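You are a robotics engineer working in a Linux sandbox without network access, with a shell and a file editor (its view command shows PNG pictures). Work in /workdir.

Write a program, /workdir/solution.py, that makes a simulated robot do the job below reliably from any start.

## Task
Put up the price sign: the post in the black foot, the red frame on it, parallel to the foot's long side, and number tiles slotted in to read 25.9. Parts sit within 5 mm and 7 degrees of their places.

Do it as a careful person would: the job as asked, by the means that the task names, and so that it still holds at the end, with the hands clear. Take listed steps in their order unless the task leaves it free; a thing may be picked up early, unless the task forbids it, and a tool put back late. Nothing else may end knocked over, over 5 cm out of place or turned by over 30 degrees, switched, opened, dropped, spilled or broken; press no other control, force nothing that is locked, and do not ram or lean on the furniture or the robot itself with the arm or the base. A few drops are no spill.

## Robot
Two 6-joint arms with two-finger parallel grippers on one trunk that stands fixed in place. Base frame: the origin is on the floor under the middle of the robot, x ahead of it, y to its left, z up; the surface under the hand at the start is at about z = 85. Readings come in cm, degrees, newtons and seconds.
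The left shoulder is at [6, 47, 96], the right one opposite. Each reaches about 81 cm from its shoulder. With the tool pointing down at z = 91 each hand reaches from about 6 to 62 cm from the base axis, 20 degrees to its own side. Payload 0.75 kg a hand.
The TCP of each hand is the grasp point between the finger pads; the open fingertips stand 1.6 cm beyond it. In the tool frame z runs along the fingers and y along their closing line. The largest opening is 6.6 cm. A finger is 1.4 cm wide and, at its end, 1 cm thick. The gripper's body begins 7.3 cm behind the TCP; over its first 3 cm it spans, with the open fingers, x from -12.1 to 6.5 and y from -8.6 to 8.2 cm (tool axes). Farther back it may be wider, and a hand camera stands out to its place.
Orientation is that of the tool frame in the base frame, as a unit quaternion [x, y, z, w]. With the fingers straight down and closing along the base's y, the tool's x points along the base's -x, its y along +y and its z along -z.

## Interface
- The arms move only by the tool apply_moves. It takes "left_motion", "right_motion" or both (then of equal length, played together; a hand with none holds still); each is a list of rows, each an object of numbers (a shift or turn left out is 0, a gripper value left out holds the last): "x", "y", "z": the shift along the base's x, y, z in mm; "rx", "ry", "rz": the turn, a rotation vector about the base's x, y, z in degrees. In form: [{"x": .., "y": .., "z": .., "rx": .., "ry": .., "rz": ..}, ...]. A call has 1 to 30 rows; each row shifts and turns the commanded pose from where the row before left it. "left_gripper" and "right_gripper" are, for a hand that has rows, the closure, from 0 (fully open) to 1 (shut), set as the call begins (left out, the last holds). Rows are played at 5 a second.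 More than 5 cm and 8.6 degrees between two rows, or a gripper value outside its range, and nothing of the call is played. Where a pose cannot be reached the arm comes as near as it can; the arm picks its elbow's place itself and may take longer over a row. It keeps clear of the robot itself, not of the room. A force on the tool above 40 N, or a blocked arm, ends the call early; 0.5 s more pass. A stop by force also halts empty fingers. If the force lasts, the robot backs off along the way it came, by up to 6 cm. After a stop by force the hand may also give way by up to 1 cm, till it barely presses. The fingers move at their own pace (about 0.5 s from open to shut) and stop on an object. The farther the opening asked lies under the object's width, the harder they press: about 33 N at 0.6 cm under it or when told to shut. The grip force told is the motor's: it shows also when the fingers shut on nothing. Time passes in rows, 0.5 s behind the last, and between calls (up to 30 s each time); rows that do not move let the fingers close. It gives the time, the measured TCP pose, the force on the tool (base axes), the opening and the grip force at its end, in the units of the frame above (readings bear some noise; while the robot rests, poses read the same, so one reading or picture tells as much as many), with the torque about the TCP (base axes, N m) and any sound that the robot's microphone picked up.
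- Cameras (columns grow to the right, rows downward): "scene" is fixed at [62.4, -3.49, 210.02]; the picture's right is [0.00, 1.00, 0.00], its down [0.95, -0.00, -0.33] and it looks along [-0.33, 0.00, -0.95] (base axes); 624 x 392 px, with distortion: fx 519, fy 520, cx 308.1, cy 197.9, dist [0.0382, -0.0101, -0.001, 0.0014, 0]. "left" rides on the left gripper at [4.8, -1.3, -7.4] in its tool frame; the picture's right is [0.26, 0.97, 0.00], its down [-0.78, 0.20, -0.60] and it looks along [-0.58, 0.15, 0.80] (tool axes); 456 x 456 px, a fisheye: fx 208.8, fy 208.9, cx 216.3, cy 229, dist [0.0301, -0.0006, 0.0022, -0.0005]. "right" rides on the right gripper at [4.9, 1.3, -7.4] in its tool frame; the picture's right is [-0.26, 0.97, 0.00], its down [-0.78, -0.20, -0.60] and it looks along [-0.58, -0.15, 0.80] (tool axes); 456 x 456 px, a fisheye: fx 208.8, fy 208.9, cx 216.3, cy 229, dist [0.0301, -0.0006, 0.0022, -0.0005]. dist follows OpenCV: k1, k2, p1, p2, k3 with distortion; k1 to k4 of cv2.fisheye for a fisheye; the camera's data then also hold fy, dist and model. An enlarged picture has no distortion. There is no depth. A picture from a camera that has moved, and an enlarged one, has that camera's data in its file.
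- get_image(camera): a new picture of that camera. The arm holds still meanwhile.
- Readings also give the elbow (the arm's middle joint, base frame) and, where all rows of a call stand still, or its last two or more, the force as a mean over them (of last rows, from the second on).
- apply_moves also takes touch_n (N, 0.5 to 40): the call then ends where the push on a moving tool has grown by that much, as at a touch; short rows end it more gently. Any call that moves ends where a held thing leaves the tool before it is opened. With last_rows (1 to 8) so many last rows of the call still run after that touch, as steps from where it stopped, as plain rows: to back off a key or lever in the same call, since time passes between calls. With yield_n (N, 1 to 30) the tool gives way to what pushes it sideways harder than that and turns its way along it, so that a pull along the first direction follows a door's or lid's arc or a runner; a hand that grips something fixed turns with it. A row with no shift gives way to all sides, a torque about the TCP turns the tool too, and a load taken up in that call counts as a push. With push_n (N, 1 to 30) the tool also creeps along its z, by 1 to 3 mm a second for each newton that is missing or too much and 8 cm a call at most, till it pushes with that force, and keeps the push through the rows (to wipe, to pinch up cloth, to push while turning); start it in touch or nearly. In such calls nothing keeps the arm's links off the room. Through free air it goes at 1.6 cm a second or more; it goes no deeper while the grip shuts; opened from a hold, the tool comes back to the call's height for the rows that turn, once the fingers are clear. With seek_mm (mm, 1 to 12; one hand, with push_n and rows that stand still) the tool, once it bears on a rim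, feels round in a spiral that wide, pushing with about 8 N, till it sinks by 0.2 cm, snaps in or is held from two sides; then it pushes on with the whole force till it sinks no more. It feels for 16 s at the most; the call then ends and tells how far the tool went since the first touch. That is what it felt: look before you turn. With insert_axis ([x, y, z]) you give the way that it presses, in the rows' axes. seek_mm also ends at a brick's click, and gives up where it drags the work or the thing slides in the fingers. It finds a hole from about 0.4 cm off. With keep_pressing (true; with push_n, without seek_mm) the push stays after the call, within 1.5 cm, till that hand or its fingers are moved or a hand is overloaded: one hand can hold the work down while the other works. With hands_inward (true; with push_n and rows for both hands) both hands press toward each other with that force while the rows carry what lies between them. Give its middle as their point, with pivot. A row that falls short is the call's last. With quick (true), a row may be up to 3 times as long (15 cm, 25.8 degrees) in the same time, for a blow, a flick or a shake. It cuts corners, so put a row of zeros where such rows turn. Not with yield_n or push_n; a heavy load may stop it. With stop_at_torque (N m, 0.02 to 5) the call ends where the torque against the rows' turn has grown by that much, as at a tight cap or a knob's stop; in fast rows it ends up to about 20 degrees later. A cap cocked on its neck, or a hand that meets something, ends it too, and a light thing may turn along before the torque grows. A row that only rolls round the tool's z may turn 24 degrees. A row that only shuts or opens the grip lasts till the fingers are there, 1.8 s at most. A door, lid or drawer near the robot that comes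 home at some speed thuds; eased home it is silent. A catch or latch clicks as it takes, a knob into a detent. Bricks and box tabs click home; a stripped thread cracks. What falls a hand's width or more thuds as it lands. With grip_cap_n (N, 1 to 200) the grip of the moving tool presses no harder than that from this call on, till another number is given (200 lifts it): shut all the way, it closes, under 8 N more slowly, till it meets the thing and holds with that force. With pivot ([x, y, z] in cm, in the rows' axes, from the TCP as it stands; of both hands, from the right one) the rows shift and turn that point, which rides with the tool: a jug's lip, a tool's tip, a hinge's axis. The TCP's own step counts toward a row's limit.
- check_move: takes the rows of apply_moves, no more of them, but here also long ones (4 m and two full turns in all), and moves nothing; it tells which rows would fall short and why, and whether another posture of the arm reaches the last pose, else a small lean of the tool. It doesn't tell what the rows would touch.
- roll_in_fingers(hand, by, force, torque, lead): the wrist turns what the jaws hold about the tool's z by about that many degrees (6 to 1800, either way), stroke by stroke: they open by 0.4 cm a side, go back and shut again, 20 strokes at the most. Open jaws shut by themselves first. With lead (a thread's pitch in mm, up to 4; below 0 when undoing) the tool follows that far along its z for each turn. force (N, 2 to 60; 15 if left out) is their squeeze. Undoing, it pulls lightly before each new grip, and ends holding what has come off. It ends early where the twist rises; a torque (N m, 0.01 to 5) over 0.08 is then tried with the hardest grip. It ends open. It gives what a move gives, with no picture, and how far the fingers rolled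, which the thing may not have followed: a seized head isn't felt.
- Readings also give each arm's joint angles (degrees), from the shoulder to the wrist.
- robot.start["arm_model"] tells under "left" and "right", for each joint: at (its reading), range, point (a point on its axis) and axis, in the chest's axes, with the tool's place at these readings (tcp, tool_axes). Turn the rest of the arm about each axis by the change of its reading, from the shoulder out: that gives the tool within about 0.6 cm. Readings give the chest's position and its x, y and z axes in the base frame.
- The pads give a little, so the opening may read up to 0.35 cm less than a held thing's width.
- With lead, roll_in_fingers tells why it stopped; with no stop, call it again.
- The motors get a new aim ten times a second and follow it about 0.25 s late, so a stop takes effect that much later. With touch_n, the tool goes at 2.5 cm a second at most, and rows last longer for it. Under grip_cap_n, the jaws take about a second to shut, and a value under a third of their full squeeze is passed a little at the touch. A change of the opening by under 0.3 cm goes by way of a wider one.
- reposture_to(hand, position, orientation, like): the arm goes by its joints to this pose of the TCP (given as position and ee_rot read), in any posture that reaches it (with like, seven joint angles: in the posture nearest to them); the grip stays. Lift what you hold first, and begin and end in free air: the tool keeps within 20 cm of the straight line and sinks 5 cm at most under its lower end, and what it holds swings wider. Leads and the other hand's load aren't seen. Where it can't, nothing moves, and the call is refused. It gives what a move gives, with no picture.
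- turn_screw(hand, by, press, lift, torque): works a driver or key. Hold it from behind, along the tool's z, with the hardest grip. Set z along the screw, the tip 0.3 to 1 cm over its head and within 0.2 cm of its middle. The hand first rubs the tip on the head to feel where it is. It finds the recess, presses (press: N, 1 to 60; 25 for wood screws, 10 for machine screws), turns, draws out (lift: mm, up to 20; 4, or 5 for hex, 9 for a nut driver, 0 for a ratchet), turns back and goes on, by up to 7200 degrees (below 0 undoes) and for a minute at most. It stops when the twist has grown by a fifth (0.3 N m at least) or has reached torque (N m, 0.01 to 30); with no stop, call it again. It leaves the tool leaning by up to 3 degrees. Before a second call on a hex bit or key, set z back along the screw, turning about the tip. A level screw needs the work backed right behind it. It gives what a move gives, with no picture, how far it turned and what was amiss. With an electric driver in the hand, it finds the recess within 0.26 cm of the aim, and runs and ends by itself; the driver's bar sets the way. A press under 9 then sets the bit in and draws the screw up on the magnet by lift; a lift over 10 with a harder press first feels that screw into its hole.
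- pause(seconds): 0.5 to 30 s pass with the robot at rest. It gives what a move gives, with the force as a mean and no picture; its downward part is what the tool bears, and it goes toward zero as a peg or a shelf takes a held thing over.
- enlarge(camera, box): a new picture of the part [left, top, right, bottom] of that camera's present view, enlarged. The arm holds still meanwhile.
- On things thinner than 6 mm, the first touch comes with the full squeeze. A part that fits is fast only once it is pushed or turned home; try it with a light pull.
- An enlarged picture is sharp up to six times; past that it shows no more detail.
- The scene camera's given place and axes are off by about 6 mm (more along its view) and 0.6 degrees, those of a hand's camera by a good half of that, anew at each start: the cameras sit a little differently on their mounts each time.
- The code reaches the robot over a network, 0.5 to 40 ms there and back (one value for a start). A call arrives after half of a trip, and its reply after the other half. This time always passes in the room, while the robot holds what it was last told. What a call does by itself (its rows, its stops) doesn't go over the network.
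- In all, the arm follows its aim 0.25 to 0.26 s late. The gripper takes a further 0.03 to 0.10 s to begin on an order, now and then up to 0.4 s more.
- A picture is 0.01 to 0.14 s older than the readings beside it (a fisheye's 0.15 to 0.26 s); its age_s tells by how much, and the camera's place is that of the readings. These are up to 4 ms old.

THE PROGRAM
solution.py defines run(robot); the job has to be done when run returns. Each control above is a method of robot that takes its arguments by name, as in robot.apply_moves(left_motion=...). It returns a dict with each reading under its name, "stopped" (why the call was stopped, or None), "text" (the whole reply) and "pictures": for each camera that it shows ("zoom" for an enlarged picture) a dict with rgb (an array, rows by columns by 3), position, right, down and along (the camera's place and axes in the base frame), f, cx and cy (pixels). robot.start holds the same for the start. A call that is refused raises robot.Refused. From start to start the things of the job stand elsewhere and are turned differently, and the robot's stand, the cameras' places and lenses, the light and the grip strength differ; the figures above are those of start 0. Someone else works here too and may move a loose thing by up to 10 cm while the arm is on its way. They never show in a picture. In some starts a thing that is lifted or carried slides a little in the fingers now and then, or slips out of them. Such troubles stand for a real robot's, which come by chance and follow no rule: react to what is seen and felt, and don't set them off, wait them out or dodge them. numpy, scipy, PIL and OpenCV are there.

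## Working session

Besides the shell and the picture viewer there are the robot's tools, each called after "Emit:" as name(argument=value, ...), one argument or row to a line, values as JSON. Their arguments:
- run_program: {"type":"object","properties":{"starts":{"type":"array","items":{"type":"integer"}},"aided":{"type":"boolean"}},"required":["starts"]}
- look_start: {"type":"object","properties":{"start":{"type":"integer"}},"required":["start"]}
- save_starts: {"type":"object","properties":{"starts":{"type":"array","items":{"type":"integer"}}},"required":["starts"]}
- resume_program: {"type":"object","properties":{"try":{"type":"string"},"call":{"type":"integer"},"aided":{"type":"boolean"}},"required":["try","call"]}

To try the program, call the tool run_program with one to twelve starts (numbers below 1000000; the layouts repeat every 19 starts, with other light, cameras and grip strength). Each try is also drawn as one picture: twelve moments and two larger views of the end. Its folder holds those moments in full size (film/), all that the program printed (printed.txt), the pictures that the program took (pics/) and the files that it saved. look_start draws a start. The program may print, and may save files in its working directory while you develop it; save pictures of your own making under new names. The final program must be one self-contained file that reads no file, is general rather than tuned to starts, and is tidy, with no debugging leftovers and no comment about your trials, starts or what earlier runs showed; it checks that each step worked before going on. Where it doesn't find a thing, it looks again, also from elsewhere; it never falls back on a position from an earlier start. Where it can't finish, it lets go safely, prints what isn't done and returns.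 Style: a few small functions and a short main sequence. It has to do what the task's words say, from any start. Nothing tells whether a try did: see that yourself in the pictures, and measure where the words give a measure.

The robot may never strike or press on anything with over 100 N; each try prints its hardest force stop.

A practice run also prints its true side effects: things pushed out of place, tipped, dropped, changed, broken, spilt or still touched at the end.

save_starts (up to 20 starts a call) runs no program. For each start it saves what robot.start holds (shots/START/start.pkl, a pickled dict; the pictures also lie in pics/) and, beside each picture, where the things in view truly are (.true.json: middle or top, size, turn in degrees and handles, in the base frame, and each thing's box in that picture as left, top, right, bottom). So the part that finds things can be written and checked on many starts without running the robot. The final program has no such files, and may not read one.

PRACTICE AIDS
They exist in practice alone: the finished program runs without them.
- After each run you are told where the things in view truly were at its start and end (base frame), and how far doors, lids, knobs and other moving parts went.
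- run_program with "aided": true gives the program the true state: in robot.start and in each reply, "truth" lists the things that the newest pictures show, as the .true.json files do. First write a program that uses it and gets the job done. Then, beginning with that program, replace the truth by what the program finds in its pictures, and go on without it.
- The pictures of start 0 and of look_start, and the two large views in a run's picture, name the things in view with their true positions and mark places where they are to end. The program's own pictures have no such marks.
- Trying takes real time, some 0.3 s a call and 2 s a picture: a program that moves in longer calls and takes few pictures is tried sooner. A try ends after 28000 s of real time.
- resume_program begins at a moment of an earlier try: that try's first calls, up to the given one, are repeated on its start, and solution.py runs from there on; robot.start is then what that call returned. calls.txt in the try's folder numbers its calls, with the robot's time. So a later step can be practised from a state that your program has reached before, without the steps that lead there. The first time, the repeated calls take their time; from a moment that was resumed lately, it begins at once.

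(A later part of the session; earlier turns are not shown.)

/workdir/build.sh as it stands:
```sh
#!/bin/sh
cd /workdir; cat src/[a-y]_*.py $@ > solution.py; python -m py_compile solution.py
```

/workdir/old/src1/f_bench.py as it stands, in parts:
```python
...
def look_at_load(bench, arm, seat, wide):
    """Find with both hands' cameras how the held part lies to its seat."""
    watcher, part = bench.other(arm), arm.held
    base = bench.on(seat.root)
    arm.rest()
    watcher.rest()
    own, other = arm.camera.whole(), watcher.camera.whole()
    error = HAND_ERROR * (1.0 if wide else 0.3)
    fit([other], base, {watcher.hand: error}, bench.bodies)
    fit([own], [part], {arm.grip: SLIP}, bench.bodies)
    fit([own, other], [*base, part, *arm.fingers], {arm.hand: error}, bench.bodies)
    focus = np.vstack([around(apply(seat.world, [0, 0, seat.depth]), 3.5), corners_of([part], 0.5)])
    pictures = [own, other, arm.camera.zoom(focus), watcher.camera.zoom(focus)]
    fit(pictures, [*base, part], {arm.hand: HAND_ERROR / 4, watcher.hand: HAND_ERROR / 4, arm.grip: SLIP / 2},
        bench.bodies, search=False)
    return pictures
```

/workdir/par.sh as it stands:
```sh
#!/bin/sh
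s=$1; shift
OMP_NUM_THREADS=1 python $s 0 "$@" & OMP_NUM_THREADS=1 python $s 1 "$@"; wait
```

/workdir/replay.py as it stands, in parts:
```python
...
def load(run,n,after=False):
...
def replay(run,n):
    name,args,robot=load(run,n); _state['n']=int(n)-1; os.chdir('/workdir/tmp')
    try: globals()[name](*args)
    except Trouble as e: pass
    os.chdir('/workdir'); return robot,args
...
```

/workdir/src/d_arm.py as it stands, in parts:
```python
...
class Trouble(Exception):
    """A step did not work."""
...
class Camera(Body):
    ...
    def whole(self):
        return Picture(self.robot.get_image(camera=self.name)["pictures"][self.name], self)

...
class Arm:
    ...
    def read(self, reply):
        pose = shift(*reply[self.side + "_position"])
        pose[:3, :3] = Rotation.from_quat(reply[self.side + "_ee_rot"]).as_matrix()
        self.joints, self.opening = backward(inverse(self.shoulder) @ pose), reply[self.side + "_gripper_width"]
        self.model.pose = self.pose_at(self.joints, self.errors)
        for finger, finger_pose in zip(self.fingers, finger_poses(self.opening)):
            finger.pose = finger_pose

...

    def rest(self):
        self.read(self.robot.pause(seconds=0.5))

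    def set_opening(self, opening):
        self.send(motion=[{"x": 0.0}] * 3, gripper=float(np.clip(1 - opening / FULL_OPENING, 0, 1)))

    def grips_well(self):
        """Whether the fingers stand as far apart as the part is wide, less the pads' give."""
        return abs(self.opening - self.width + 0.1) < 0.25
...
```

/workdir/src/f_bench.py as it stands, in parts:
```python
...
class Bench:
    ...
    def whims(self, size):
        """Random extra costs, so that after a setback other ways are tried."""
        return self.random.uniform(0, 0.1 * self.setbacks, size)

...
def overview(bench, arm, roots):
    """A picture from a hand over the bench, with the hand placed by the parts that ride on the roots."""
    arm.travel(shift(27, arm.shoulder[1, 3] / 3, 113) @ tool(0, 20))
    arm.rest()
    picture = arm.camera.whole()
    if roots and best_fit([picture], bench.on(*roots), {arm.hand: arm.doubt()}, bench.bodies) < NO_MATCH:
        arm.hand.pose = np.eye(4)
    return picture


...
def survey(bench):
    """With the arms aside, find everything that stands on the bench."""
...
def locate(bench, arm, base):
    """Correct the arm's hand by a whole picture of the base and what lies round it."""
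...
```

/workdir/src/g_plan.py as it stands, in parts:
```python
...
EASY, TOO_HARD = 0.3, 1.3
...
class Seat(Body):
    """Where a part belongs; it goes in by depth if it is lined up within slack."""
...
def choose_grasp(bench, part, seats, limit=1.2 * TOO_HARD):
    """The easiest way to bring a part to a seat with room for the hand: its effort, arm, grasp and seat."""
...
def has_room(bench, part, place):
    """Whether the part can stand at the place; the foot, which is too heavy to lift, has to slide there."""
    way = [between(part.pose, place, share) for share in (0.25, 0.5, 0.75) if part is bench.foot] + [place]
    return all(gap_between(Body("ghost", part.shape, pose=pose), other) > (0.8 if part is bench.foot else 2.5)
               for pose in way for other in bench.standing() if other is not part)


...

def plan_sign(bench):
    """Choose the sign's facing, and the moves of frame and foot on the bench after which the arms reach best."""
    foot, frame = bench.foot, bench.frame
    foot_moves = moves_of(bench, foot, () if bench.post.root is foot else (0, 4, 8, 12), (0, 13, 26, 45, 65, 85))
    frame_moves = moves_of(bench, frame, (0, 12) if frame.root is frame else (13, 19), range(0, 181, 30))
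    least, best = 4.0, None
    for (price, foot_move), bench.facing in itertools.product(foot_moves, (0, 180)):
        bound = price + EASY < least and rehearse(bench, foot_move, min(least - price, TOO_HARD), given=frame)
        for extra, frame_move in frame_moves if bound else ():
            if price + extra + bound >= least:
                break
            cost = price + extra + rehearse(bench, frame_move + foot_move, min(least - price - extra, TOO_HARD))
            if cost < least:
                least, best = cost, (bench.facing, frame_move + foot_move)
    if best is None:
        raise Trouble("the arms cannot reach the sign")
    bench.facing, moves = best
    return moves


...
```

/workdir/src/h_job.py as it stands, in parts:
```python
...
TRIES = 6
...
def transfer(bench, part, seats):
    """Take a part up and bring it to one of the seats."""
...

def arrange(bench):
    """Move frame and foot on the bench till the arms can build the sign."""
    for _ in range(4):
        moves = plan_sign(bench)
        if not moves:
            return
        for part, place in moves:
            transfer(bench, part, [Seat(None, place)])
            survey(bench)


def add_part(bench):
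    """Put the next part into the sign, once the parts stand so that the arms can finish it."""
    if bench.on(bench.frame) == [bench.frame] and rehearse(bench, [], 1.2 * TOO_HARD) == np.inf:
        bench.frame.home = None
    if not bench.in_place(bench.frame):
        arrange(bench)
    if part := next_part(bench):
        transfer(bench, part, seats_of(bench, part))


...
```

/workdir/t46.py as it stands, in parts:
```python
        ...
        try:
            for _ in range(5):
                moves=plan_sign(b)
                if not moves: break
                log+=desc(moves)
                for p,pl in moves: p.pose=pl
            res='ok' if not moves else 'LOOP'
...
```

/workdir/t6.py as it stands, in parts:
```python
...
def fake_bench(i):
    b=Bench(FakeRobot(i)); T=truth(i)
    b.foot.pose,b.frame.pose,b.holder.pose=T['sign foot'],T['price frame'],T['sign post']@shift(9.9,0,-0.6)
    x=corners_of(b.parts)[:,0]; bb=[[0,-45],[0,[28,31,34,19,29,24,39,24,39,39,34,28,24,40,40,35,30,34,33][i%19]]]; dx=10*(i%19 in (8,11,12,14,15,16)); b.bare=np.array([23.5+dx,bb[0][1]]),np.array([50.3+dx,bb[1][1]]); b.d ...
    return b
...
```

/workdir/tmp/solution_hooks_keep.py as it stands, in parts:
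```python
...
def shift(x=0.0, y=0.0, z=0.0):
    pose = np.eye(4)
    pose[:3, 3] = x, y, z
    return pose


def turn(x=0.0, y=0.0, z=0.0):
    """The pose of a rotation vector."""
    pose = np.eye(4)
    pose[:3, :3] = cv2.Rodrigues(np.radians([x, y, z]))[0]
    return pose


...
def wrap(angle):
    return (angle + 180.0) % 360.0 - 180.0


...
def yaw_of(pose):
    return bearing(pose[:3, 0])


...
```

```bash
cd /workdir && python - <<'E'
p='src/g_plan.py'; s=open(p).read()
s=s.replace('''    if best is None:
        raise Trouble("the arms cannot reach the sign")
    bench.facing, moves = best
    return moves
''','''    bench.facing, moves = best or (0, step_nearer(bench, foot_moves))
    return moves
''')
s=s.replace('''def plan_sign(bench):''','''def step_nearer(bench, foot_moves):
    """For when no one move will do: the move that slides the foot nearest to the robot."""
    options = [(np.linalg.norm(place[:2, 3]) + 2 * price + 20 * bench.whims(None), place)
               for price, move in foot_moves for _, place in move]
    for _, place in sorted(options, key=lambda option: option[0]):
        with contextlib.suppress(Trouble):
            if has_room(bench, bench.foot, place) and choose_grasp(bench, bench.foot, [Seat(None, place)], TOO_HARD):
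                return [(bench.foot, place)]
    raise Trouble("the arms cannot reach the sign")


def plan_sign(bench):''')
open(p,'w').write(s)
E
V=1 timeout 570 ./par.sh t46.py 14 14 14 | sort -u
```

```text
14 14 / 14
14 [41.  6.] ok 7s [('foot', [-4, 0], -65)]
14 [41.  6.] ok 8s [('foot', [-4, 0], -65)]
14 [41.  7.] ok 8s [('foot', [0, 0], 85)]
14 [42.  6.] ok 8s [('foot', [-3, -2], 85)]
14 [42.  6.] ok 9s [('foot', [-3, -2], 85)]
14 [45.  4.] ok 10s [('frame', [0, 0], 150), ('foot', [-4, 0], 65)]
14 [45.  4.] ok 9s [('frame', [0, 0], 150), ('foot', [-4, 0], 65)]
14 [47. 17.] ok 13s [('frame', [10, 6], -90), ('foot', [-6, -10], 85), ('foot', [-2, -3], 13)]
14 [47. 17.] ok 14s [('frame', [10, 6], -90), ('foot', [-6, -10], 85), ('foot', [-2, -3], 13)]
14 [50.  4.] ok 11s [('foot', [-12, 0], 26), ('foot', [0, 0], 65)]
14 [50.  4.] ok 13s [('foot', [-12, 0], 26), ('foot', [0, 0], 65)]
14 [50. 18.] ok 24s [('foot', [-6, -10], 0), ('foot', [-3, -2], 85)]
14 [50. 18.] ok 28s [('foot', [-6, -10], 0), ('foot', [-3, -2], 85)]
14 [51.  2.] ok 13s [('foot', [-10, 6], 26), ('frame', [10, 6], 0), ('foot', [-3, -2], 85)]
14 [51.  2.] ok 17s [('foot', [-10, 6], 26), ('foot', [-2, -3], 65)]
14 [51.  4.] ok 10s [('foot', [-8, 0], 26), ('foot', [-4, 0], 65)]
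14 [51.  4.] ok 13s [('foot', [-7, 4], 13), ('foot', [-7, -4], -85)]
14 [51.  4.] ok 14s [('foot', [-7, 4], 13), ('foot', [-7, -4], -85)]
14 [51. 17.] ok 19s [('foot', [-6, -10], 0), ('foot', [-4, 0], 85)]
14 [51. 17.] ok 23s [('foot', [-6, -10], 0), ('foot', [-4, 0], 85)]
14 [52.  4.] ok 6s [('foot', [-12, 0], 45)]
14 [52. 17.] ok 19s [('foot', [-6, -10], 0), ('foot', [-4, 0], 85)]
14 [52. 17.] ok 20s [('foot', [-6, -10], 0), ('foot', [-4, 0], 85)]
```

```bash
cd /workdir && python - <<'E'
p='src/h_job.py'; s=open(p).read()
a=s.index("def arrange("); b=s.index("def add_part(")
s=s[:a]+'''def arrange(bench):
    """Move frame and foot on the bench, with a new plan after each move, till the arms can build the sign."""
    for _ in range(TRIES):
        moves = plan_sign(bench)
        if not moves:
            return
        part, place = moves[0]
        transfer(bench, part, [Seat(None, place)])
        survey(bench)


'''+s[b:]
open(p,'w').write(s)
p='src/d_arm.py'; s=open(p).read()
s=s.replace('''    def rest(self):
        self.read(self.robot.pause(seconds=0.5))
''','''    def rest(self):
        """Wait till the arm has stopped creeping."""
        for _ in range(8):
            before = self.model.pose
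            self.read(self.robot.pause(seconds=0.5))
            if np.linalg.norm((self.model.pose - before)[:3, 3]) < 0.06:
                break
''')
open(p,'w').write(s)
p='src/f_bench.py'; s=open(p).read()
s=s.replace('''    arm.rest()
    pictures = [locate(bench, watcher, seat.root), arm.camera.whole()]''','''    watcher.rest()
    arm.rest()
    pictures = [locate(bench, watcher, seat.root), arm.camera.whole()]''')
open(p,'w').write(s)
s=open('t46.py').read()
s=s.replace("""            for _ in range(5):""","""            for _ in range(6):""").replace("""                log+=desc(moves)
                for p,pl in moves: p.pose=pl""","""                log+=desc(moves[:1])
                for p,pl in moves[:1]: p.pose=pl@shift(*rnd.normal(size=2)*0.4)@turn(z=rnd.normal()*2)""")
open('t46.py','w').write(s)
E
cat > t48.py <<'E'
from t6 import *
def desc(moves): return [(p.name,(pl-p.world)[:2,3].round().astype(int).tolist(),round(wrap(yaw_of(pl)-yaw_of(p.world)))) for p,pl in moves]
for i in range(int(sys.argv[1]),19,2):
  for rep in range(3):
    b=fake_bench(i); rnd=np.random.default_rng(i+100*rep); log=[]; t=time.time()
    for p in (b.foot,b.frame,b.holder): p.pose=shift(*rnd.normal(size=2)*0.5)@p.pose
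    try:
        for _ in range(6):
            moves=plan_sign(b)
            if not moves: break
            log+=desc(moves[:1]); p,pl=moves[0]; p.pose=pl@shift(*rnd.normal(size=2)*0.4)@turn(z=rnd.normal()*2)
        res='ok' if not moves else 'LOOP'
    except Trouble: res='FAIL'
    if len(log)>1 or res!='ok': print(i,res,'%.0fs'%(time.time()-t),log,flush=True)
E
timeout 570 ./par.sh t48.py
python - <<'E'
import pickle,glob,numpy as np
# how far the reading moves during the first pause after a move
ds=[]
exec(open('/workdir/replay.py').read().split("if __name__")[0])
for f in sorted(glob.glob('/workdir/runs/043_*/s*.pkl')):
    if pickle.load(open(f,'rb'))[0]!='look': continue
    name,args,robot=load(f.split('/')[3],f[-7:-4]); arm=args[1]; b=arm.model.pose; arm.read(robot.pause(seconds=.5)); ds.append(np.linalg.norm((arm.model.pose-b)[:3,3]))
print(np.percentile(ds,[10,25,50,75,90,97,100]))
E
```

```text
7 ok 3s [('foot', [0, -4], 26), ('foot', [0, 0], 13)]
11 ok 6s [('frame', [0, 0], 60), ('foot', [0, 0], -13)]
8 ok 13s [('frame', [-6, 10], 30), ('foot', [-3, -2], -13)]
14 ok 19s [('frame', [6, 10], -30), ('foot', [-10, -6], 85)]
14 ok 23s [('frame', [0, 12], 0), ('foot', [-7, -4], 85)]
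14 ok 28s [('frame', [0, 12], 0), ('foot', [-10, -6], 85)]
[0.02 0.02 0.03 0.05 0.33 0.43 0.60]
```

```bash
cd /workdir && ./build.sh hooks.py && python -c "import ast;ast.parse(open('solution.py').read())" && rm -rf old/src10 && cp -r src old/src10
```

```text
(no output)
```

Emit:
run_program(
  starts=[147,156,158,159,161,162,164,165,166,167,168,169],
  aided=true,
)

```text
start 147: the program ran to its end; ended at 843 s after 371 calls; force stops 0; side effects: none; picture: runs/044_start147/film.png
truly, at the start (base frame, cm): sign foot middle [49.2, 10.0, 86.9], turned 154.0 degrees; sign post middle [47.4, -5.3, 91.1], turned -105.0 degrees; price frame middle [37.6, 11.6, 88.8], turned 86.0 degrees; number two tile middle [39.9, -21.9, 88.9], turned -105.0 degrees; number five tile middle [48.6, -11.4, 88.9], turned -105.0 degrees; number nine tile middle [45.3, -23.4, 88.9], turned -105.0 degrees; number eight tile middle [43.2, -9.9, 88.9], turned -105.0 degrees; power switch middle [62.7, 30.5, 90.0], turned to 10.0 degrees (shut -10.0, open 10.0); number one tile middle [41.6, -15.9, 88.9], turned -105.0 degrees; tile holder middle [44.8, -14.7, 86.2], turned -105.0 degrees; right bench drawer middle [52.2, -58.9, 69.1], slid to 0.0 (shut 0.0, open 38.0); clear key middle [67.5, 28.0, 89.9], slid to -0.0 (shut 0.0, open 0.3); number four tile middle [47.0, -17.4, 88.9], turned -105.0 degrees; print key middle [67.5, 33.0, 89.9], slid to -0.0 (shut 0.0, open 0.3)
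truly, at the end (base frame, cm): sign foot middle [38.8, 3.9, 86.9], turned 69.0 degrees; sign post middle [38.8, 3.9, 91.7], turned -111.0 degrees; price frame middle [38.8, 3.9, 98.6], turned -111.0 degrees; number two tile middle [39.9, 6.9, 101.1], turned -111.0 degrees; number five tile middle [38.3, 2.9, 101.1], turned -111.0 degrees; number nine tile middle [36.6, -1.9, 101.1], turned -111.0 degrees
truly, parts that move: power switch turns from -10 (shut) to 10 (open) degrees: 10 at the start, 10 to 10 on the way, 10 at the end; right bench drawer slides from 0 (shut) to 380 (open) mm: 0 at the start, 0 to 0 on the way, 0 at the end; clear key slides from 0 (shut) to 3 (open) mm: -0 at the start, -0 to -0 on the way, -0 at the end; print key slides from 0 (shut) to 3 (open) mm: -0 at the start, -0 to -0 on the way, -0 at the end; left bench drawer slides from 0 (shut) to 380 (open) mm: 0 at the start, 0 to 0 on the way, 0 at the end

start 156: the program ran to its end; ended at 741 s after 344 calls; force stops 0; side effects: none; picture: runs/044_start156/film.png
truly, at the start (base frame, cm): sign foot middle [36.1, 0.0, 86.9], turned -17.0 degrees; sign post middle [30.7, -15.5, 91.1], turned -63.0 degrees; price frame middle [36.2, 19.2, 88.8], turned 19.0 degrees; number two tile middle [36.3, -32.8, 88.9], turned -63.0 degrees; number five tile middle [35.7, -19.3, 88.9], turned -63.0 degrees; number nine tile middle [41.3, -30.3, 88.9], turned -63.0 degrees; number eight tile middle [30.7, -21.8, 88.9], turned -63.0 degrees; power switch middle [52.7, 20.5, 90.0], turned to 10.0 degrees (shut -10.0, open 10.0); number four tile middle [38.5, -24.8, 88.9], turned -63.0 degrees; number one tile middle [33.5, -27.3, 88.9], turned -63.0 degrees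; tile holder middle [35.1, -24.3, 86.2], turned -63.0 degrees; clear key middle [57.5, 18.0, 89.9], slid to -0.0 (shut 0.0, open 0.3); print key middle [57.5, 23.0, 89.9], slid to -0.0 (shut 0.0, open 0.3); price station middle [66.5, 11.5, 95.7], turned -90.0 degrees; right-foot cream plush mule middle [67.0, -17.6, 88.8], turned -87.0 degrees
truly, at the end (base frame, cm): sign foot middle [33.0, -2.3, 86.9], turned -4.0 degrees; sign post middle [33.0, -2.3, 91.7], turned -4.0 degrees; price frame middle [33.0, -2.3, 98.6], turned 175.0 degrees; number two tile middle [36.3, -2.6, 101.1], turned 175.0 degrees; number five tile middle [32.0, -2.3, 101.1], turned 175.0 degrees; number nine tile middle [26.8, -1.9, 101.1], turned 175.0 degrees; number one tile middle [33.4, -27.3, 88.9], turned -63.0 degrees; number eight tile middle [30.7, -21.8, 88.9], turned -63.0 degrees; number four tile middle [38.4, -24.8, 88.9], turned -63.0 degrees; tile holder middle [35.0, -24.3, 86.2], turned -63.0 degrees
truly, parts that move: power switch turns from -10 (shut) to 10 (open) degrees: 10 at the start, 10 to 10 on the way, 10 at the end; clear key slides from 0 (shut) to 3 (open) mm: -0 at the start, -0 to -0 on the way, -0 at the end; print key slides from 0 (shut) to 3 (open) mm: -0 at the start, -0 to -0 on the way, -0 at the end; left bench drawer slides from 0 (shut) to 380 (open) mm: 0 at the start, 0 to 0 on the way, 0 at the end; printer lid turns from 0 (shut) to 105 (open) degrees: -0 at the start, -0 to -0 on the way, -0 at the end

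start 158: the program ran to its end; ended at 909 s after 438 calls; force stops 0; side effects: none; picture: runs/044_start158/film.png
truly, at the start (base frame, cm): sign foot middle [38.5, 7.9, 86.9], turned 69.0 degrees; sign post middle [33.9, -8.9, 91.1], turned -57.0 degrees; price frame middle [36.8, 26.4, 88.8], turned 149.0 degrees; number two tile middle [41.4, -25.4, 88.9], turned -57.0 degrees; number five tile middle [39.3, -12.0, 88.9], turned -57.0 degrees; number nine tile middle [46.1, -22.3, 88.9], turned -57.0 degrees; number eight tile middle [34.6, -15.1, 88.9], turned -57.0 degrees; power switch middle [52.7, 30.5, 90.0], turned to 10.0 degrees (shut -10.0, open 10.0); print key middle [57.5, 33.0, 89.9], slid to -0.0 (shut 0.0, open 0.3); clear key middle [57.5, 28.0, 89.9], slid to -0.0 (shut 0.0, open 0.3); number one tile middle [38.0, -20.3, 88.9], turned -57.0 degrees; number four tile middle [42.7, -17.2, 88.9], turned -57.0 degrees; tile holder middle [39.3, -17.0, 86.2], turned -57.0 degrees; price station middle [66.5, 21.5, 95.7], turned -90.0 degrees; printer lid middle [74.9, 30.5, 93.9], turned to -0.0 degrees (shut 0.0, open 105.0); left bench drawer middle [42.2, -11.2, 69.1], slid to 0.0 (shut 0.0, open 38.0)
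truly, at the end (base frame, cm): sign foot middle [35.0, 4.9, 86.9], turned 66.0 degrees; sign post middle [35.0, 4.9, 91.7], turned -24.0 degrees; price frame middle [35.0, 4.9, 98.6], turned -114.0 degrees; number two tile middle [36.3, 7.9, 101.1], turned -114.0 degrees; number five tile middle [34.5, 3.9, 101.1], turned -114.0 degrees; number nine tile middle [32.4, -0.7, 101.1], turned -114.0 degrees; number one tile middle [37.8, -20.2, 88.9], turned -57.0 degrees; power switch middle [52.7, 30.5, 90.0], turned to 10.0 degrees (shut -10.0, open 10.0); number eight tile middle [34.4, -15.0, 88.9], turned -57.0 degrees
truly, parts that move: power switch turns from -10 (shut) to 10 (open) degrees: 10 at the start, 10 to 10 on the way, 10 at the end; print key slides from 0 (shut) to 3 (open) mm: -0 at the start, -0 to -0 on the way, -0 at the end; clear key slides from 0 (shut) to 3 (open) mm: -0 at the start, -0 to -0 on the way, -0 at the end; printer lid turns from 0 (shut) to 105 (open) degrees: -0 at the start, -0 to -0 on the way, -0 at the end; left bench drawer slides from 0 (shut) to 380 (open) mm: 0 at the start, 0 to 0 on the way, 0 at the end; right bench drawer slides from 0 (shut) to 380 (open) mm: 0 at the start, 0 to 0 on the way, 0 at the end
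Setback: the frame's front is not made out
Setback: the frame's front is not made out
Setback: the foot is not where it was
Setback: the foot has moved
Setback: the foot has moved
Setback: the foot has moved

start 159: the program ran to its end; ended at 704 s after 334 calls; force stops 0; side effects: none; picture: runs/044_start159/film.png
truly, at the start (base frame, cm): sign foot middle [31.6, 3.8, 86.9], turned -27.0 degrees; sign post middle [39.9, -17.6, 91.1], turned -97.0 degrees; price frame middle [44.6, -1.8, 88.8], turned -102.0 degrees; number two tile middle [34.9, -35.1, 88.9], turned -97.0 degrees; number five tile middle [42.0, -23.5, 88.9], turned -97.0 degrees; number nine tile middle [40.5, -35.8, 88.9], turned -97.0 degrees; number eight tile middle [36.4, -22.8, 88.9], turned -97.0 degrees; number one tile middle [35.7, -29.0, 88.9], turned -97.0 degrees; number four tile middle [41.2, -29.7, 88.9], turned -97.0 degrees; tile holder middle [38.7, -27.3, 86.2], turned -97.0 degrees; power switch middle [52.7, 15.5, 90.0], turned to 10.0 degrees (shut -10.0, open 10.0); clear key middle [57.5, 13.0, 89.9], slid to -0.0 (shut 0.0, open 0.3); print key middle [57.5, 18.0, 89.9], slid to -0.0 (shut 0.0, open 0.3); right-foot cream plush mule middle [67.0, -22.6, 88.8], turned -87.0 degrees; left bench drawer middle [42.2, -26.2, 69.1], slid to 0.0 (shut 0.0, open 38.0); left-foot cream plush mule middle [67.0, -35.0, 88.7], turned -93.0 degrees
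truly, at the end (base frame, cm): sign foot middle [31.8, -0.4, 86.9], turned -1.0 degrees; sign post middle [31.8, -0.4, 91.7], turned -2.0 degrees; price frame middle [31.8, -0.4, 98.6], turned 178.0 degrees; number two tile middle [35.0, -0.5, 101.1], turned 178.0 degrees; number five tile middle [30.7, -0.3, 101.1], turned 178.0 degrees; number nine tile middle [25.5, -0.1, 101.1], turned 177.0 degrees; number one tile middle [35.6, -29.0, 88.9], turned -97.0 degrees; number four tile middle [41.2, -29.6, 88.9], turned -97.0 degrees; number eight tile middle [36.4, -22.8, 88.9], turned -97.0 degrees; tile holder middle [38.7, -27.3, 86.2], turned -97.0 degrees
truly, parts that move: power switch turns from -10 (shut) to 10 (open) degrees: 10 at the start, 10 to 10 on the way, 10 at the end; clear key slides from 0 (shut) to 3 (open) mm: -0 at the start, -0 to -0 on the way, -0 at the end; print key slides from 0 (shut) to 3 (open) mm: -0 at the start, -0 to -0 on the way, -0 at the end; left bench drawer slides from 0 (shut) to 380 (open) mm: 0 at the start, 0 to 0 on the way, 0 at the end; printer lid turns from 0 (shut) to 105 (open) degrees: -0 at the start, -0 to -0 on the way, -0 at the end

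start 161: the program ran to its end; ended at 644 s after 326 calls; force stops 0; side effects: none; picture: runs/044_start161/film.png
truly, at the start (base frame, cm): sign foot middle [31.6, 8.2, 86.9], turned -79.0 degrees; sign post middle [35.0, -10.7, 91.1], turned -68.0 degrees; price frame middle [44.5, 3.3, 88.8], turned -102.0 degrees; number two tile middle [39.3, -28.4, 88.9], turned -68.0 degrees; number five tile middle [39.7, -14.8, 88.9], turned -68.0 degrees; number nine tile middle [44.4, -26.3, 88.9], turned -68.0 degrees; number eight tile middle [34.6, -16.9, 88.9], turned -68.0 degrees; number one tile middle [36.9, -22.7, 88.9], turned -68.0 degrees; number four tile middle [42.1, -20.5, 88.9], turned -68.0 degrees; tile holder middle [38.7, -19.8, 86.2], turned -68.0 degrees; power switch middle [52.7, 30.5, 90.0], turned to 10.0 degrees (shut -10.0, open 10.0); clear key middle [57.5, 28.0, 89.9], slid to -0.0 (shut 0.0, open 0.3); print key middle [57.5, 33.0, 89.9], slid to -0.0 (shut 0.0, open 0.3); price station middle [66.5, 21.5, 95.7], turned -90.0 degrees; left bench drawer middle [42.2, -11.2, 69.1], slid to 0.0 (shut 0.0, open 38.0); right-foot cream plush mule middle [67.0, -7.6, 88.8], turned -87.0 degrees
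truly, at the end (base frame, cm): sign foot middle [31.5, 8.2, 86.9], turned -104.0 degrees; sign post middle [31.6, 8.2, 91.7], turned -15.0 degrees; price frame middle [31.5, 8.2, 98.6], turned -105.0 degrees; number two tile middle [32.3, 11.3, 101.1], turned -105.0 degrees; number five tile middle [31.2, 7.1, 101.1], turned -105.0 degrees; number nine tile middle [29.9, 2.1, 101.1], turned -104.0 degrees; number one tile middle [36.8, -22.7, 88.9], turned -68.0 degrees; number eight tile middle [34.5, -17.0, 88.9], turned -68.0 degrees; number four tile middle [42.0, -20.6, 88.9], turned -68.0 degrees; tile holder middle [38.6, -19.8, 86.2], turned -68.0 degrees; power switch middle [52.7, 30.5, 90.0], turned to 10.0 degrees (shut -10.0, open 10.0)
truly, parts that move: power switch turns from -10 (shut) to 10 (open) degrees: 10 at the start, 10 to 10 on the way, 10 at the end; clear key slides from 0 (shut) to 3 (open) mm: -0 at the start, -0 to -0 on the way, -0 at the end; print key slides from 0 (shut) to 3 (open) mm: -0 at the start, -0 to -0 on the way, -0 at the end; left bench drawer slides from 0 (shut) to 380 (open) mm: 0 at the start, 0 to 0 on the way, 0 at the end; right bench drawer slides from 0 (shut) to 380 (open) mm: 0 at the start, 0 to 0 on the way, 0 at the end

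start 162: the program ran to its end; ended at 669 s after 320 calls; force stops 0; side effects: none; picture: runs/044_start162/film.png
truly, at the start (base frame, cm): sign foot middle [37.7, 1.8, 86.9], turned 145.0 degrees; sign post middle [33.2, -13.3, 91.1], turned -85.0 degrees; price frame middle [37.5, 21.2, 88.8], turned 4.0 degrees; number two tile middle [32.0, -31.5, 88.9], turned -85.0 degrees; number five tile middle [36.4, -18.7, 88.9], turned -85.0 degrees; number nine tile middle [37.5, -31.0, 88.9], turned -85.0 degrees; number eight tile middle [30.9, -19.2, 88.9], turned -85.0 degrees; number one tile middle [31.4, -25.3, 88.9], turned -85.0 degrees; number four tile middle [37.0, -24.9, 88.9], turned -85.0 degrees; tile holder middle [34.0, -23.1, 86.2], turned -85.0 degrees; power switch middle [52.7, 25.5, 90.0], turned to 10.0 degrees (shut -10.0, open 10.0); clear key middle [57.5, 23.0, 89.9], slid to -0.0 (shut 0.0, open 0.3); print key middle [57.5, 28.0, 89.9], slid to -0.0 (shut 0.0, open 0.3); price station middle [66.5, 16.5, 95.7], turned -90.0 degrees
truly, at the end (base frame, cm): sign foot middle [37.3, 1.7, 86.9], turned 79.0 degrees; sign post middle [37.3, 1.7, 91.7], turned -11.0 degrees; price frame middle [37.3, 1.7, 98.6], turned -101.0 degrees; number two tile middle [37.8, 4.9, 101.1], turned -101.0 degrees; number five tile middle [37.0, 0.6, 101.1], turned -101.0 degrees; number nine tile middle [36.1, -4.4, 101.1], turned -101.0 degrees; number one tile middle [31.2, -25.3, 88.9], turned -85.0 degrees; number four tile middle [36.8, -24.9, 88.9], turned -85.0 degrees; tile holder middle [33.9, -23.1, 86.2], turned -85.0 degrees; number eight tile middle [30.7, -19.2, 88.9], turned -85.0 degrees
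truly, parts that move: power switch turns from -10 (shut) to 10 (open) degrees: 10 at the start, 10 to 10 on the way, 10 at the end; clear key slides from 0 (shut) to 3 (open) mm: -0 at the start, -0 to -0 on the way, -0 at the end; print key slides from 0 (shut) to 3 (open) mm: -0 at the start, -0 to -0 on the way, -0 at the end; left bench drawer slides from 0 (shut) to 380 (open) mm: 0 at the start, 0 to 0 on the way, 0 at the end; printer lid turns from 0 (shut) to 105 (open) degrees: -0 at the start, -0 to -0 on the way, -0 at the end; right bench drawer slides from 0 (shut) to 380 (open) mm: 0 at the start, 0 to 0 on the way, 0 at the end

start 164: the program ran to its end; ended at 571 s after 285 calls; force stops 0; side effects: none; picture: runs/044_start164/film.png
truly, at the start (base frame, cm): sign foot middle [41.6, -8.3, 86.9], turned -101.0 degrees; sign post middle [54.0, -26.1, 91.1], turned -96.0 degrees; price frame middle [45.9, 6.0, 88.8], turned -179.0 degrees; number two tile middle [49.5, -43.8, 88.9], turned -96.0 degrees; number five tile middle [56.3, -32.0, 88.9], turned -96.0 degrees; number nine tile middle [55.1, -44.3, 88.9], turned -96.0 degrees; number eight tile middle [50.7, -31.4, 88.9], turned -96.0 degrees; number one tile middle [50.1, -37.6, 88.9], turned -96.0 degrees; number four tile middle [55.7, -38.1, 88.9], turned -96.0 degrees; tile holder middle [53.1, -35.9, 86.2], turned -96.0 degrees; power switch middle [62.7, 10.5, 90.0], turned to 10.0 degrees (shut -10.0, open 10.0); clear key middle [67.5, 8.0, 89.9], slid to -0.0 (shut 0.0, open 0.3); print key middle [67.5, 13.0, 89.9], slid to -0.0 (shut 0.0, open 0.3)
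truly, at the end (base frame, cm): sign foot middle [41.6, -8.3, 86.9], turned -101.0 degrees; sign post middle [41.6, -8.3, 91.7], turned -11.0 degrees; price frame middle [41.6, -8.3, 98.6], turned -101.0 degrees; number two tile middle [42.2, -5.1, 101.1], turned -101.0 degrees; number five tile middle [41.4, -9.4, 101.1], turned -101.0 degrees; number nine tile middle [40.4, -14.4, 101.1], turned -101.0 degrees; number one tile middle [49.9, -37.6, 88.9], turned -95.0 degrees; number eight tile middle [50.5, -31.4, 88.9], turned -96.0 degrees; number four tile middle [55.5, -38.2, 88.9], turned -95.0 degrees; tile holder middle [52.9, -35.9, 86.2], turned -95.0 degrees
truly, parts that move: power switch turns from -10 (shut) to 10 (open) degrees: 10 at the start, 10 to 10 on the way, 10 at the end; clear key slides from 0 (shut) to 3 (open) mm: -0 at the start, -0 to -0 on the way, -0 at the end; print key slides from 0 (shut) to 3 (open) mm: -0 at the start, -0 to -0 on the way, -0 at the end; left bench drawer slides from 0 (shut) to 380 (open) mm: 0 at the start, 0 to 0 on the way, 0 at the end; printer lid turns from 0 (shut) to 105 (open) degrees: -0 at the start, -0 to -0 on the way, -0 at the end; right bench drawer slides from 0 (shut) to 380 (open) mm: 0 at the start, 0 to 0 on the way, 0 at the end

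start 165: the program ran to its end; ended at 639 s after 309 calls; force stops 0; side effects: none; picture: runs/044_start165/film.png
truly, at the start (base frame, cm): sign foot middle [38.1, 4.7, 86.9], turned 170.0 degrees; sign post middle [35.8, -6.5, 91.1], turned -78.0 degrees; price frame middle [36.6, 22.1, 88.8], turned -45.0 degrees; number two tile middle [36.9, -24.6, 88.9], turned -78.0 degrees; number five tile middle [39.7, -11.3, 88.9], turned -78.0 degrees; number nine tile middle [42.4, -23.5, 88.9], turned -78.0 degrees; number eight tile middle [34.3, -12.5, 88.9], turned -78.0 degrees; number one tile middle [35.6, -18.6, 88.9], turned -78.0 degrees; number four tile middle [41.1, -17.4, 88.9], turned -78.0 degrees; tile holder middle [37.9, -16.0, 86.2], turned -78.0 degrees; power switch middle [52.7, 30.5, 90.0], turned to 10.0 degrees (shut -10.0, open 10.0); clear key middle [57.5, 28.0, 89.9], slid to -0.0 (shut 0.0, open 0.3); print key middle [57.5, 33.0, 89.9], slid to -0.0 (shut 0.0, open 0.3); left bench drawer middle [42.2, -11.2, 69.1], slid to 0.0 (shut 0.0, open 38.0); price station middle [66.5, 21.5, 95.7], turned -90.0 degrees; right-foot cream plush mule middle [67.0, -7.6, 88.8], turned -87.0 degrees
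truly, at the end (base frame, cm): sign foot middle [33.8, 5.3, 86.9], turned -126.0 degrees; sign post middle [33.8, 5.3, 91.7], turned -36.0 degrees; price frame middle [33.8, 5.3, 98.6], turned -126.0 degrees; number two tile middle [35.6, 8.0, 101.1], turned -126.0 degrees; number five tile middle [33.1, 4.4, 101.1], turned -126.0 degrees; number nine tile middle [30.1, 0.2, 101.1], turned -125.0 degrees; number one tile middle [35.5, -18.6, 88.9], turned -78.0 degrees; power switch middle [52.7, 30.5, 90.0], turned to 10.0 degrees (shut -10.0, open 10.0)
truly, parts that move: power switch turns from -10 (shut) to 10 (open) degrees: 10 at the start, 10 to 10 on the way, 10 at the end; clear key slides from 0 (shut) to 3 (open) mm: -0 at the start, -0 to -0 on the way, -0 at the end; print key slides from 0 (shut) to 3 (open) mm: -0 at the start, -0 to -0 on the way, -0 at the end; left bench drawer slides from 0 (shut) to 380 (open) mm: 0 at the start, 0 to 0 on the way, 0 at the end; printer lid turns from 0 (shut) to 105 (open) degrees: -0 at the start, -0 to -0 on the way, -0 at the end; right bench drawer slides from 0 (shut) to 380 (open) mm: 0 at the start, 0 to 0 on the way, 0 at the end

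start 166: the program ran to its end; ended at 668 s after 325 calls; force stops 0; side effects: none; picture: runs/044_start166/film.png
truly, at the start (base frame, cm): sign foot middle [49.2, 10.0, 86.9], turned 154.0 degrees; sign post middle [47.4, -5.3, 91.1], turned -105.0 degrees; price frame middle [37.6, 11.6, 88.8], turned 86.0 degrees; number two tile middle [39.9, -21.9, 88.9], turned -105.0 degrees; number five tile middle [48.6, -11.4, 88.9], turned -105.0 degrees; number nine tile middle [45.3, -23.4, 88.9], turned -105.0 degrees; number eight tile middle [43.2, -9.9, 88.9], turned -105.0 degrees; power switch middle [62.7, 30.5, 90.0], turned to 10.0 degrees (shut -10.0, open 10.0); right bench drawer middle [52.2, -58.9, 69.1], slid to 0.0 (shut 0.0, open 38.0); number one tile middle [41.6, -15.9, 88.9], turned -105.0 degrees; clear key middle [67.5, 28.0, 89.9], slid to -0.0 (shut 0.0, open 0.3); tile holder middle [44.8, -14.7, 86.2], turned -105.0 degrees; print key middle [67.5, 33.0, 89.9], slid to -0.0 (shut 0.0, open 0.3); number four tile middle [47.0, -17.4, 88.9], turned -105.0 degrees
truly, at the end (base frame, cm): sign foot middle [46.4, 6.1, 86.9], turned 78.0 degrees; sign post middle [46.4, 6.1, 91.7], turned -102.0 degrees; price frame middle [37.7, 24.1, 88.8], turned 86.0 degrees; number two tile middle [39.9, -21.9, 88.9], turned -105.0 degrees; number five tile middle [48.5, -11.4, 88.9], turned -105.0 degrees; number nine tile middle [45.3, -23.4, 88.9], turned -105.0 degrees
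truly, parts that move: power switch turns from -10 (shut) to 10 (open) degrees: 10 at the start, 10 to 10 on the way, 10 at the end; right bench drawer slides from 0 (shut) to 380 (open) mm: 0 at the start, 0 to 0 on the way, 0 at the end; clear key slides from 0 (shut) to 3 (open) mm: -0 at the start, -0 to -0 on the way, -0 at the end; print key slides from 0 (shut) to 3 (open) mm: -0 at the start, -0 to -0 on the way, -0 at the end; left bench drawer slides from 0 (shut) to 380 (open) mm: 0 at the start, 0 to 0 on the way, 0 at the end
Setback: the arms cannot reach the sign
Setback: the arms cannot reach the sign
Setback: the arms cannot reach the sign
Setback: the arms cannot reach the sign
Setback: the arms cannot reach the sign
Setback: the arms cannot reach the sign
Giving up: too many setbacks
Not done: the frame is not in its place
Not done: the tile 2 is not in its place
Not done: the tile 5 is not in its place
Not done: the tile 9 is not in its place

start 167: the program ran to its end; ended at 793 s after 384 calls; force stops 0; side effects: none; picture: runs/044_start167/film.png
truly, at the start (base frame, cm): sign foot middle [43.4, 0.4, 86.9], turned 164.0 degrees; sign post middle [41.4, -12.3, 91.1], turned -82.0 degrees; price frame middle [46.0, 18.9, 88.8], turned -122.0 degrees; number two tile middle [41.1, -30.5, 88.9], turned -82.0 degrees; number five tile middle [44.9, -17.5, 88.9], turned -82.0 degrees; number nine tile middle [46.7, -29.7, 88.9], turned -82.0 degrees; power switch middle [62.7, 25.5, 90.0], turned to 10.0 degrees (shut -10.0, open 10.0); number eight tile middle [39.4, -18.2, 88.9], turned -82.0 degrees; clear key middle [67.5, 23.0, 89.9], slid to -0.0 (shut 0.0, open 0.3); print key middle [67.5, 28.0, 89.9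], slid to -0.0 (shut 0.0, open 0.3); number one tile middle [40.3, -24.4, 88.9], turned -82.0 degrees; tile holder middle [42.7, -22.0, 86.2], turned -82.0 degrees; number four tile middle [45.8, -23.6, 88.9], turned -82.0 degrees
truly, at the end (base frame, cm): sign foot middle [38.9, -3.3, 86.9], turned -177.0 degrees; sign post middle [38.9, -3.3, 91.7], turned 3.0 degrees; price frame middle [38.8, -3.3, 98.6], turned -177.0 degrees; number two tile middle [42.1, -3.2, 101.1], turned -177.0 degrees; number five tile middle [37.8, -3.4, 101.1], turned -177.0 degrees; number nine tile middle [32.7, -3.7, 101.1], turned -177.0 degrees; number one tile middle [40.1, -24.6, 88.9], turned -81.0 degrees; number eight tile middle [39.2, -18.4, 88.9], turned -82.0 degrees; number four tile middle [45.6, -23.7, 88.9], turned -81.0 degrees; tile holder middle [42.6, -22.1, 86.2], turned -81.0 degrees
truly, parts that move: power switch turns from -10 (shut) to 10 (open) degrees: 10 at the start, 10 to 10 on the way, 10 at the end; clear key slides from 0 (shut) to 3 (open) mm: -0 at the start, -0 to -0 on the way, -0 at the end; print key slides from 0 (shut) to 3 (open) mm: -0 at the start, -0 to -0 on the way, -0 at the end; left bench drawer slides from 0 (shut) to 380 (open) mm: 0 at the start, 0 to 0 on the way, 0 at the end; right bench drawer slides from 0 (shut) to 380 (open) mm: 0 at the start, 0 to 0 on the way, 0 at the end
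Setback: the foot is not where it was

start 168: the program ran to its end; ended at 694 s after 330 calls; force stops 0; side effects: none; picture: runs/044_start168/film.png
truly, at the start (base frame, cm): sign foot middle [49.9, 0.4, 86.9], turned 33.0 degrees; sign post middle [48.8, -17.3, 91.1], turned -98.0 degrees; price frame middle [48.9, 20.1, 88.8], turned 24.0 degrees; number two tile middle [43.4, -34.7, 88.9], turned -98.0 degrees; number five tile middle [50.8, -23.3, 88.9], turned -98.0 degrees; number nine tile middle [48.9, -35.5, 88.9], turned -98.0 degrees; power switch middle [62.7, 20.5, 90.0], turned to 10.0 degrees (shut -10.0, open 10.0); number eight tile middle [45.2, -22.4, 88.9], turned -98.0 degrees; right bench drawer middle [52.2, -68.9, 69.1], slid to 0.0 (shut 0.0, open 38.0)
truly, at the end (base frame, cm): sign foot middle [38.7, -0.5, 86.9], turned 84.0 degrees; sign post middle [38.7, -0.5, 91.7], turned -6.0 degrees; price frame middle [38.7, -0.5, 98.6], turned -96.0 degrees; number two tile middle [39.0, 2.7, 101.1], turned -96.0 degrees; number five tile middle [38.5, -1.6, 101.1], turned -96.0 degrees; number nine tile middle [38.0, -6.7, 101.1], turned -96.0 degrees; number one tile middle [44.3, -28.5, 88.9], turned -99.0 degrees; number four tile middle [49.8, -29.4, 88.9], turned -99.0 degrees; number eight tile middle [45.2, -22.4, 88.9], turned -99.0 degrees; tile holder middle [47.3, -27.0, 86.2], turned -99.0 degrees
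truly, parts that move: power switch turns from -10 (shut) to 10 (open) degrees: 10 at the start, 10 to 10 on the way, 10 at the end; right bench drawer slides from 0 (shut) to 380 (open) mm: 0 at the start, 0 to 0 on the way, 0 at the end; clear key slides from 0 (shut) to 3 (open) mm: -0 at the start, -0 to -0 on the way, -0 at the end; print key slides from 0 (shut) to 3 (open) mm: -0 at the start, -0 to -0 on the way, -0 at the end; left bench drawer slides from 0 (shut) to 380 (open) mm: 0 at the start, 0 to 0 on the way, 0 at the end; printer lid turns from 0 (shut) to 105 (open) degrees: -0 at the start, -0 to -0 on the way, -0 at the end
Setback: the foot is not where it was

start 169: the program ran to its end; ended at 758 s after 371 calls; force stops 0; side effects: none; picture: runs/044_start169/film.png
truly, at the start (base frame, cm): sign foot middle [37.8, 0.6, 86.9], turned -6.0 degrees; sign post middle [44.9, -12.6, 91.1], turned -103.0 degrees; price frame middle [37.1, 14.8, 88.8], turned -177.0 degrees; number two tile middle [38.2, -29.5, 88.9], turned -103.0 degrees; number five tile middle [46.4, -18.7, 88.9], turned -103.0 degrees; number nine tile middle [43.6, -30.8, 88.9], turned -103.0 degrees; number eight tile middle [40.9, -17.4, 88.9], turned -103.0 degrees; number one tile middle [39.5, -23.5, 88.9], turned -103.0 degrees; number four tile middle [45.0, -24.7, 88.9], turned -103.0 degrees; tile holder middle [42.7, -22.2, 86.2], turned -103.0 degrees; power switch middle [52.7, 25.5, 90.0], turned to 10.0 degrees (shut -10.0, open 10.0); clear key middle [57.5, 23.0, 89.9], slid to -0.0 (shut 0.0, open 0.3); print key middle [57.5, 28.0, 89.9], slid to -0.0 (shut 0.0, open 0.3); right-foot cream plush mule middle [67.0, -12.6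, 88.8], turned -87.0 degrees; left-foot cream plush mule middle [67.0, -24.9, 88.7], turned -93.0 degrees; left bench drawer middle [42.2, -16.2, 69.1], slid to 0.0 (shut 0.0, open 38.0)
truly, at the end (base frame, cm): sign foot middle [37.4, 3.3, 86.9], turned 21.0 degrees; sign post middle [37.4, 3.3, 91.7], turned -69.0 degrees; price frame middle [37.4, 3.3, 98.6], turned -159.0 degrees; number two tile middle [40.4, 4.4, 101.1], turned -159.0 degrees; number five tile middle [36.4, 2.8, 101.1], turned -159.0 degrees; number nine tile middle [31.6, 1.0, 101.1], turned -159.0 degrees; number one tile middle [39.3, -23.4, 88.9], turned -103.0 degrees; number four tile middle [44.8, -24.7, 88.9], turned -103.0 degrees; tile holder middle [42.5, -22.1, 86.2], turned -104.0 degrees
truly, parts that move: power switch turns from -10 (shut) to 10 (open) degrees: 10 at the start, 10 to 10 on the way, 10 at the end; clear key slides from 0 (shut) to 3 (open) mm: -0 at the start, -0 to -0 on the way, -0 at the end; print key slides from 0 (shut) to 3 (open) mm: -0 at the start, -0 to -0 on the way, -0 at the end; left bench drawer slides from 0 (shut) to 380 (open) mm: 0 at the start, 0 to 0 on the way, 0 at the end; printer lid turns from 0 (shut) to 105 (open) degrees: -0 at the start, -0 to -0 on the way, -0 at the end
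Setback: the foot is not where it was
```

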